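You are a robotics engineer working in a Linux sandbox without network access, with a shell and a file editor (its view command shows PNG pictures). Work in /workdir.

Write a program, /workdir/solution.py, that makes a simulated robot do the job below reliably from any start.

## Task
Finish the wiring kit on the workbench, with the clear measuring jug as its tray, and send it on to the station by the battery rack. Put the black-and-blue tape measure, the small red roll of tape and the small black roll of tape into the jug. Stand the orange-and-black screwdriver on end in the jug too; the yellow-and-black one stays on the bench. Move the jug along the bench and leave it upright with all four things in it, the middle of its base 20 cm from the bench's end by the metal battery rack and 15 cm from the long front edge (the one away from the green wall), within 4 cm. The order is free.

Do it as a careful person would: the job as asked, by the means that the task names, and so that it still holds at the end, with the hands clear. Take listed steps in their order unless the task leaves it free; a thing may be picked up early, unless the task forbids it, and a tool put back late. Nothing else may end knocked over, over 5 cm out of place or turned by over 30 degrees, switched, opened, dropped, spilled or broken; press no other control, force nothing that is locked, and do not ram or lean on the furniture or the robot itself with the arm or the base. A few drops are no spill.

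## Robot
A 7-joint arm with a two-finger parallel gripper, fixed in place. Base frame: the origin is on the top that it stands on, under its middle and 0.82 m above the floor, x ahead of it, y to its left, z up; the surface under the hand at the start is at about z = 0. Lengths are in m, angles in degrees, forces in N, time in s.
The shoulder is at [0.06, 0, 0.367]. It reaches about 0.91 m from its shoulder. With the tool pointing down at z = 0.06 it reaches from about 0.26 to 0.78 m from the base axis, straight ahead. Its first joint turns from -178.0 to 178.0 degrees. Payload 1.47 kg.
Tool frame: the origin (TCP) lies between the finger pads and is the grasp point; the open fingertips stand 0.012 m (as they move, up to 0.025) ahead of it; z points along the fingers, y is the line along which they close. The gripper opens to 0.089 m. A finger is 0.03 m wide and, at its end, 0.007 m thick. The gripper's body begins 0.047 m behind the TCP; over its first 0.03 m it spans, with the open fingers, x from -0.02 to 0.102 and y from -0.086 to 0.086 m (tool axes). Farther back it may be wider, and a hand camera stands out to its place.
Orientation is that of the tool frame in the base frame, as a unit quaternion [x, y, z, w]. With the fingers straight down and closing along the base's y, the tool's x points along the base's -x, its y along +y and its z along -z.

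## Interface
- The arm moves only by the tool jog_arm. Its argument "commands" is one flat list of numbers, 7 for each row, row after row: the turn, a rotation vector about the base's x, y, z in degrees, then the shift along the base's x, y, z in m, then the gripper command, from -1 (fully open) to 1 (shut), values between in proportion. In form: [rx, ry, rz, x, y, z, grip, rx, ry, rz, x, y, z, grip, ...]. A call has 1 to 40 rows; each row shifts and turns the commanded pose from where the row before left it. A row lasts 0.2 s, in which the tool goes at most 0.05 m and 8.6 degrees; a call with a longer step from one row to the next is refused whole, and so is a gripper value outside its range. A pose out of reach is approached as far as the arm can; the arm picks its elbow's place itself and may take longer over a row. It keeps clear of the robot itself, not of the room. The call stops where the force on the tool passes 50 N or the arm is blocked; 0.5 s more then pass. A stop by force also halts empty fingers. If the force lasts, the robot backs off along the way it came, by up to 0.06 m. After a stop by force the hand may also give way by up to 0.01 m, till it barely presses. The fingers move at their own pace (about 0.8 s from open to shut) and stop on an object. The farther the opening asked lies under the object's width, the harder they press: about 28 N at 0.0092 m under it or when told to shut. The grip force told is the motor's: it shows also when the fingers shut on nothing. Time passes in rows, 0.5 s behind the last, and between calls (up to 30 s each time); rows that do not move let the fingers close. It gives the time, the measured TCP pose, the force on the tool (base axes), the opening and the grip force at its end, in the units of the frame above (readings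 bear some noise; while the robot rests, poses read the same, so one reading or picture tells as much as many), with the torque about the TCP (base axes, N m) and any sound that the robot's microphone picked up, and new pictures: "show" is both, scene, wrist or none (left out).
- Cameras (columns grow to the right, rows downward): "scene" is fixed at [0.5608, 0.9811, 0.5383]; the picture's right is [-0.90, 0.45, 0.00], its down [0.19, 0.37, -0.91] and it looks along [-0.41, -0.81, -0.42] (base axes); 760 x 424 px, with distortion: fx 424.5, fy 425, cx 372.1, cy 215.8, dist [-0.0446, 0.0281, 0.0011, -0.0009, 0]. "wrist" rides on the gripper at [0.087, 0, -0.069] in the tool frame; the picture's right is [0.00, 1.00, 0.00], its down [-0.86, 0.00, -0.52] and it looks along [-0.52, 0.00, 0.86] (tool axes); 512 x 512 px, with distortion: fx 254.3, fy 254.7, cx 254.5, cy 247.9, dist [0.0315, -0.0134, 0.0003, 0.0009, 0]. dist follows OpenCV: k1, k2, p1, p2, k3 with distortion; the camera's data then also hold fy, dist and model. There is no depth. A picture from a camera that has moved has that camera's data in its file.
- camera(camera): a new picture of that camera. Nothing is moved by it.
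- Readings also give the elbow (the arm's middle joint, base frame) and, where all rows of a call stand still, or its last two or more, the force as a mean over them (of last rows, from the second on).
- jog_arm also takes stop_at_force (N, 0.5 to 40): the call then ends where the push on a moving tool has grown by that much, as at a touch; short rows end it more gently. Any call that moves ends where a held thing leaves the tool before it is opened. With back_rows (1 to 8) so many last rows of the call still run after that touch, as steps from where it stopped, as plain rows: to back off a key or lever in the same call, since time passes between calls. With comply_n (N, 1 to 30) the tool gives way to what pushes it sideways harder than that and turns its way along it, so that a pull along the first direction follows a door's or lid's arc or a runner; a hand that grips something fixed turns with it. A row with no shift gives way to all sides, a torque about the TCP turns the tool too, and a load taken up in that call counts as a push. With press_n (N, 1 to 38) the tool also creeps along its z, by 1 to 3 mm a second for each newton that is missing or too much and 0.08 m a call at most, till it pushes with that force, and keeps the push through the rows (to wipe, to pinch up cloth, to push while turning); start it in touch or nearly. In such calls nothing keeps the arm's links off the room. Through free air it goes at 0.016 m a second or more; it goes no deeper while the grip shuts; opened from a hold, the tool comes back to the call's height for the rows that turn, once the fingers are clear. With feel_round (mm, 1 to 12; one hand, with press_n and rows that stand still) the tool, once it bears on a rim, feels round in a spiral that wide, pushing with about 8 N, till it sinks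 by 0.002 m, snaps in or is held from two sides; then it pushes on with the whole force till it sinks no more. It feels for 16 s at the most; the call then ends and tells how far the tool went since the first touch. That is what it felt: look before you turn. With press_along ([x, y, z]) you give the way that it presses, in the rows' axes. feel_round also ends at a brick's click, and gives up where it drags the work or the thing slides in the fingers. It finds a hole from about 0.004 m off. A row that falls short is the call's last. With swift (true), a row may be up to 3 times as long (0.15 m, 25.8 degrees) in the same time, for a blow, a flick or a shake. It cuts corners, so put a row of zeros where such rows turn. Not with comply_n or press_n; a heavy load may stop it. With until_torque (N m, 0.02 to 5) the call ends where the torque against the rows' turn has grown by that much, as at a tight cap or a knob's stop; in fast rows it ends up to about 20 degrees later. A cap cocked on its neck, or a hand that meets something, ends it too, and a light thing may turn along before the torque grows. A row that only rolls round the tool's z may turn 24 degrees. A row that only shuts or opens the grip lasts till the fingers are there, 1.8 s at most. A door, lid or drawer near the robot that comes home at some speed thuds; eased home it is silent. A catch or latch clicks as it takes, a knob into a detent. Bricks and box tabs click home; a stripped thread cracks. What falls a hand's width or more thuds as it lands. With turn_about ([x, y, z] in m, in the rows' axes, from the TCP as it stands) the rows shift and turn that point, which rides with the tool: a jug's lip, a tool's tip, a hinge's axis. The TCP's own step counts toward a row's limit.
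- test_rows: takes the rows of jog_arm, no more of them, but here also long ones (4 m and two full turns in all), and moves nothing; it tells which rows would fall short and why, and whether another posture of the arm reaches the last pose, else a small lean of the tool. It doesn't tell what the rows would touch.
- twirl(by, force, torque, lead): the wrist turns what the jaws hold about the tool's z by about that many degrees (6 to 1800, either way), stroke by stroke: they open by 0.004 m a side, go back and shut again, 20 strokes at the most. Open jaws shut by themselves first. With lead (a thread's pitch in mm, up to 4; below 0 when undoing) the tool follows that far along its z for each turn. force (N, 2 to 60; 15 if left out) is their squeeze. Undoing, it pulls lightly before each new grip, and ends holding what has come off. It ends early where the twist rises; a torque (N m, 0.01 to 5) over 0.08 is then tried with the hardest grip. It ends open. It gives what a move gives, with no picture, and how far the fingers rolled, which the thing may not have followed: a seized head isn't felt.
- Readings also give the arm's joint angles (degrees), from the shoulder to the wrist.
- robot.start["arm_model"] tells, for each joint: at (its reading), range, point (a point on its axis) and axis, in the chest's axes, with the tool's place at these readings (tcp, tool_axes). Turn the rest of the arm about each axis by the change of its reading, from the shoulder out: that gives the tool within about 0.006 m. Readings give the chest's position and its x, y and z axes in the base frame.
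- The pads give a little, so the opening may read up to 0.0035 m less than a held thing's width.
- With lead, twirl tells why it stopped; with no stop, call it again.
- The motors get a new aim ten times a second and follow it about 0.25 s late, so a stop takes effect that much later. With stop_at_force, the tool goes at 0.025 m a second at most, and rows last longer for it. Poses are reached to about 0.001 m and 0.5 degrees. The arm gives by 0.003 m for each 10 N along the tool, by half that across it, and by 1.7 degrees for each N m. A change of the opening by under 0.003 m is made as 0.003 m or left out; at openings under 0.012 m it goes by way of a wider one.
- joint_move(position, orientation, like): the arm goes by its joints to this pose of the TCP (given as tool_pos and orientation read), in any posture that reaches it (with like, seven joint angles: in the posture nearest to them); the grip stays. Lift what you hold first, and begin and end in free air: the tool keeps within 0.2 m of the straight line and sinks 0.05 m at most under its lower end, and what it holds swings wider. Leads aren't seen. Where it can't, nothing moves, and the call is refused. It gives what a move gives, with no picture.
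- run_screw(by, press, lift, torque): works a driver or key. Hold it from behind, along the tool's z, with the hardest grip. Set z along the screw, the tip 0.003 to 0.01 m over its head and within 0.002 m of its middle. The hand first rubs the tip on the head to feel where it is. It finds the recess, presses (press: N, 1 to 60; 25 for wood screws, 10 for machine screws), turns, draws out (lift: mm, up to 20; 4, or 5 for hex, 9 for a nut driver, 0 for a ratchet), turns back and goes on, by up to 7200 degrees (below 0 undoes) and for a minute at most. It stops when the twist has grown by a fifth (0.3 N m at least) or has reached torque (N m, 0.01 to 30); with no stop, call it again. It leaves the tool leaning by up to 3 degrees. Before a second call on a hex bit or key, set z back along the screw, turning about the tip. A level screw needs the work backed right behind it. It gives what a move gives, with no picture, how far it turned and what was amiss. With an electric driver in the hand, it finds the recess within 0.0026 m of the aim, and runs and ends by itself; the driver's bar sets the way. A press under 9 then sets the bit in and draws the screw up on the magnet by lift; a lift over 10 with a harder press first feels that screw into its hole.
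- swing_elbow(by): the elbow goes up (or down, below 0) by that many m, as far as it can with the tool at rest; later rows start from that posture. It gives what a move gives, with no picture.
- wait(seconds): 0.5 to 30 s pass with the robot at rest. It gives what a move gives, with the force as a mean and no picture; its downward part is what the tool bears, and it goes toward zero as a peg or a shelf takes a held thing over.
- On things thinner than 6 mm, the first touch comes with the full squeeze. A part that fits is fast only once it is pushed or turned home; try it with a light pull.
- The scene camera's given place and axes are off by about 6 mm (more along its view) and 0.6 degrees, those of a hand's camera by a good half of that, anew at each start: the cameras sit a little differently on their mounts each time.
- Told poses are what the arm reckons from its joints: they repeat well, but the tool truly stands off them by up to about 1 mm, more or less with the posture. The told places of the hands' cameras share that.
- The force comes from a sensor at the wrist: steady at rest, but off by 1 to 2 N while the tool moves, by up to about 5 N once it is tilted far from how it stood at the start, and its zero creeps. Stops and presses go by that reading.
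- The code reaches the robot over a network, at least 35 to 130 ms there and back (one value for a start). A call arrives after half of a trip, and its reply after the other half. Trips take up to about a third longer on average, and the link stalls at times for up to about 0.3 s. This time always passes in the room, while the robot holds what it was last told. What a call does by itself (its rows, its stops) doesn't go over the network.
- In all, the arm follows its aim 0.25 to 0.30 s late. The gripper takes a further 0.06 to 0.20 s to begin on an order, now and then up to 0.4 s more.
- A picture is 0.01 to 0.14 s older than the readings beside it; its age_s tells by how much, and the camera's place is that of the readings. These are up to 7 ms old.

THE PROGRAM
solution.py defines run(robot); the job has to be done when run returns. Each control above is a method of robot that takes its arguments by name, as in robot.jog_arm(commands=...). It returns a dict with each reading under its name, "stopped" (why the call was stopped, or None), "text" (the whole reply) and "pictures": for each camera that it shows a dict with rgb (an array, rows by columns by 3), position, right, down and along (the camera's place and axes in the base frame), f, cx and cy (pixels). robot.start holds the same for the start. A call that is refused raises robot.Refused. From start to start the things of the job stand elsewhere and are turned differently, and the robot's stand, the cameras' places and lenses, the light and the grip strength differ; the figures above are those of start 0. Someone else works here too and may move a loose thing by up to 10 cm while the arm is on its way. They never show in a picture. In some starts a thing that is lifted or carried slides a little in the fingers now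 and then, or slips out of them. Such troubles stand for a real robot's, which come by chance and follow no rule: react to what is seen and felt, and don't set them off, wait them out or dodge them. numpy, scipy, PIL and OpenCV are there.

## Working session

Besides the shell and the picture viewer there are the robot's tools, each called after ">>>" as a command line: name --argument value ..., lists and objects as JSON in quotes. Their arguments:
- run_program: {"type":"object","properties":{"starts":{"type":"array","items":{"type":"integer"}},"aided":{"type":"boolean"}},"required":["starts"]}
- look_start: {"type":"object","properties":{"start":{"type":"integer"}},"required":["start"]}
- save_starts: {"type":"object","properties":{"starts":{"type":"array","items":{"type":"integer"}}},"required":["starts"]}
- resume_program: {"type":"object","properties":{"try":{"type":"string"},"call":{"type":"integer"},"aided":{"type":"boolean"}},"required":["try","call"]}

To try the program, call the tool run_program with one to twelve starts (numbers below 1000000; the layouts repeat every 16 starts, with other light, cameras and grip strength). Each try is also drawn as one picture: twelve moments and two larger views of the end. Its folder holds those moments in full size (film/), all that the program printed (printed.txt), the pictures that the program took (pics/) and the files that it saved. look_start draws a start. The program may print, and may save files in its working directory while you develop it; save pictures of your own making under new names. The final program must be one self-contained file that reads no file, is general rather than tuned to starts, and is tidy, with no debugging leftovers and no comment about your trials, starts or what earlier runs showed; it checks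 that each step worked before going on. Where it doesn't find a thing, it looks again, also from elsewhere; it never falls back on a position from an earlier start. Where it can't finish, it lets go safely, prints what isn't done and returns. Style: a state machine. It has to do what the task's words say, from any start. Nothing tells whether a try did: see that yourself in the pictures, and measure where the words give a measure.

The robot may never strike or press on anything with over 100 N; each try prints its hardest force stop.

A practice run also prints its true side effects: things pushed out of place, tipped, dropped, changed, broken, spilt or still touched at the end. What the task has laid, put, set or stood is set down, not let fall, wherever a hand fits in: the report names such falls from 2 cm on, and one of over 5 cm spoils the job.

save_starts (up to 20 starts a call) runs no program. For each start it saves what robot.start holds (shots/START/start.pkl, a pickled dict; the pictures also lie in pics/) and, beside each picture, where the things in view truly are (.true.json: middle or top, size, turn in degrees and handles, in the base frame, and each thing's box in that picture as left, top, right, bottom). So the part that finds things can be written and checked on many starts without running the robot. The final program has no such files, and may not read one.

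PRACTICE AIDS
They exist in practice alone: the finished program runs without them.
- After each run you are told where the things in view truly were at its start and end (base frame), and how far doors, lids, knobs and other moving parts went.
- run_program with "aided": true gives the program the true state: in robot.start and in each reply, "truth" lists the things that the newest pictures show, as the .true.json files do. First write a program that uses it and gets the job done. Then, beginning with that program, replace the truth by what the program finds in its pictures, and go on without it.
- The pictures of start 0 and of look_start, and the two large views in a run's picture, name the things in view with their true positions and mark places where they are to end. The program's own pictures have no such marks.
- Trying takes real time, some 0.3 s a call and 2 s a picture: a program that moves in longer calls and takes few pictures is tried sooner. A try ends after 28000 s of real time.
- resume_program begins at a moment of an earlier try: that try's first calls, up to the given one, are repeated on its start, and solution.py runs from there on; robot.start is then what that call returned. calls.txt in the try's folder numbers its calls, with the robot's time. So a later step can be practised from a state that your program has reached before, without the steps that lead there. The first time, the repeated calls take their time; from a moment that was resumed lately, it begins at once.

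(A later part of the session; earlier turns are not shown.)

View /tmp/end.png

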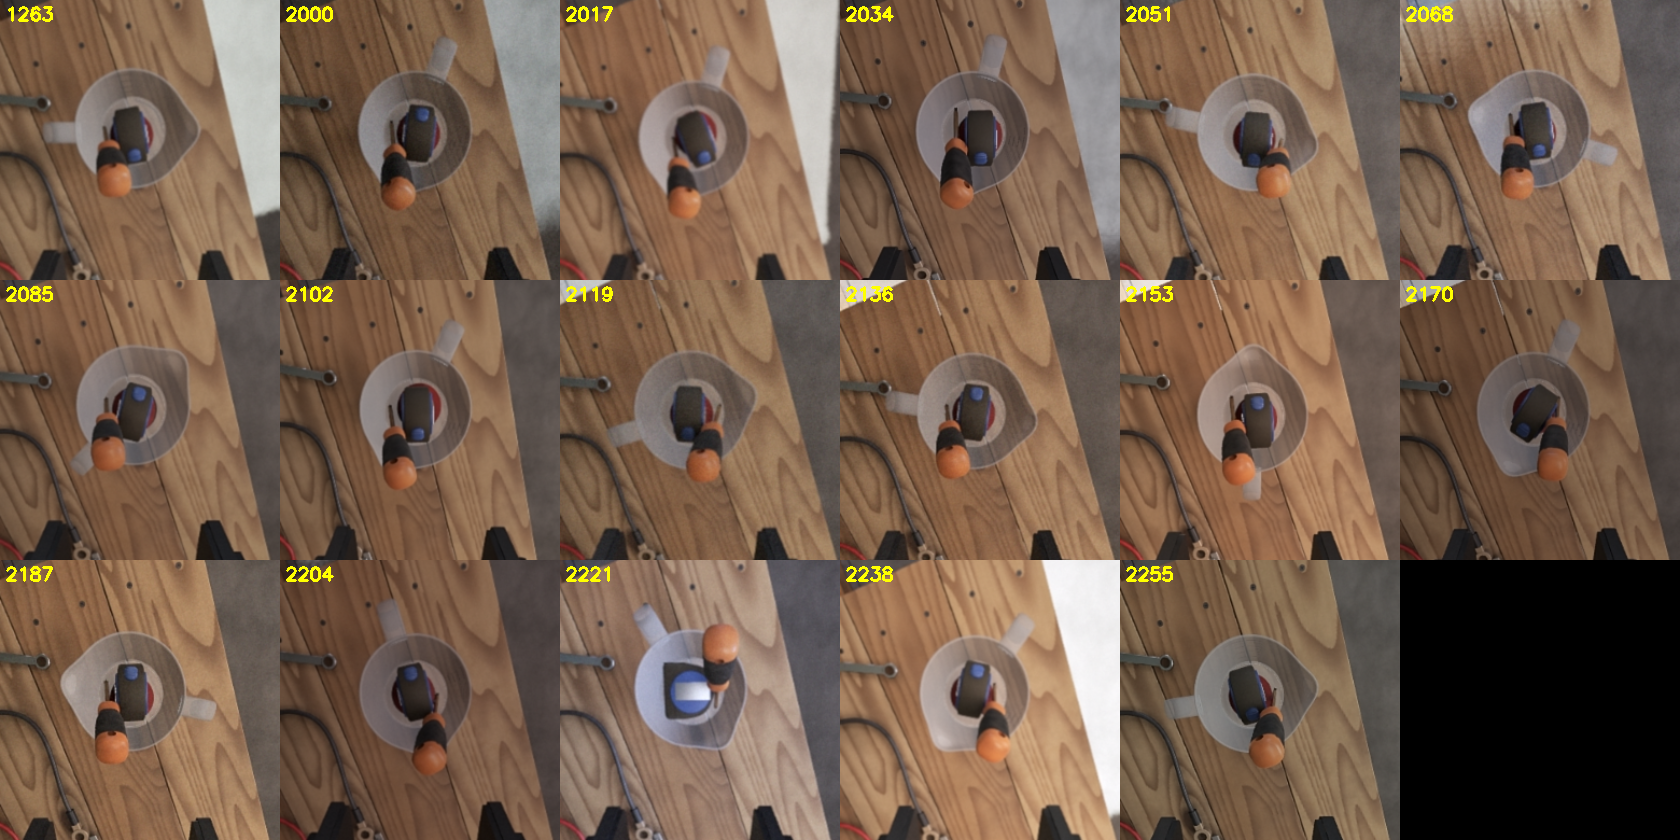

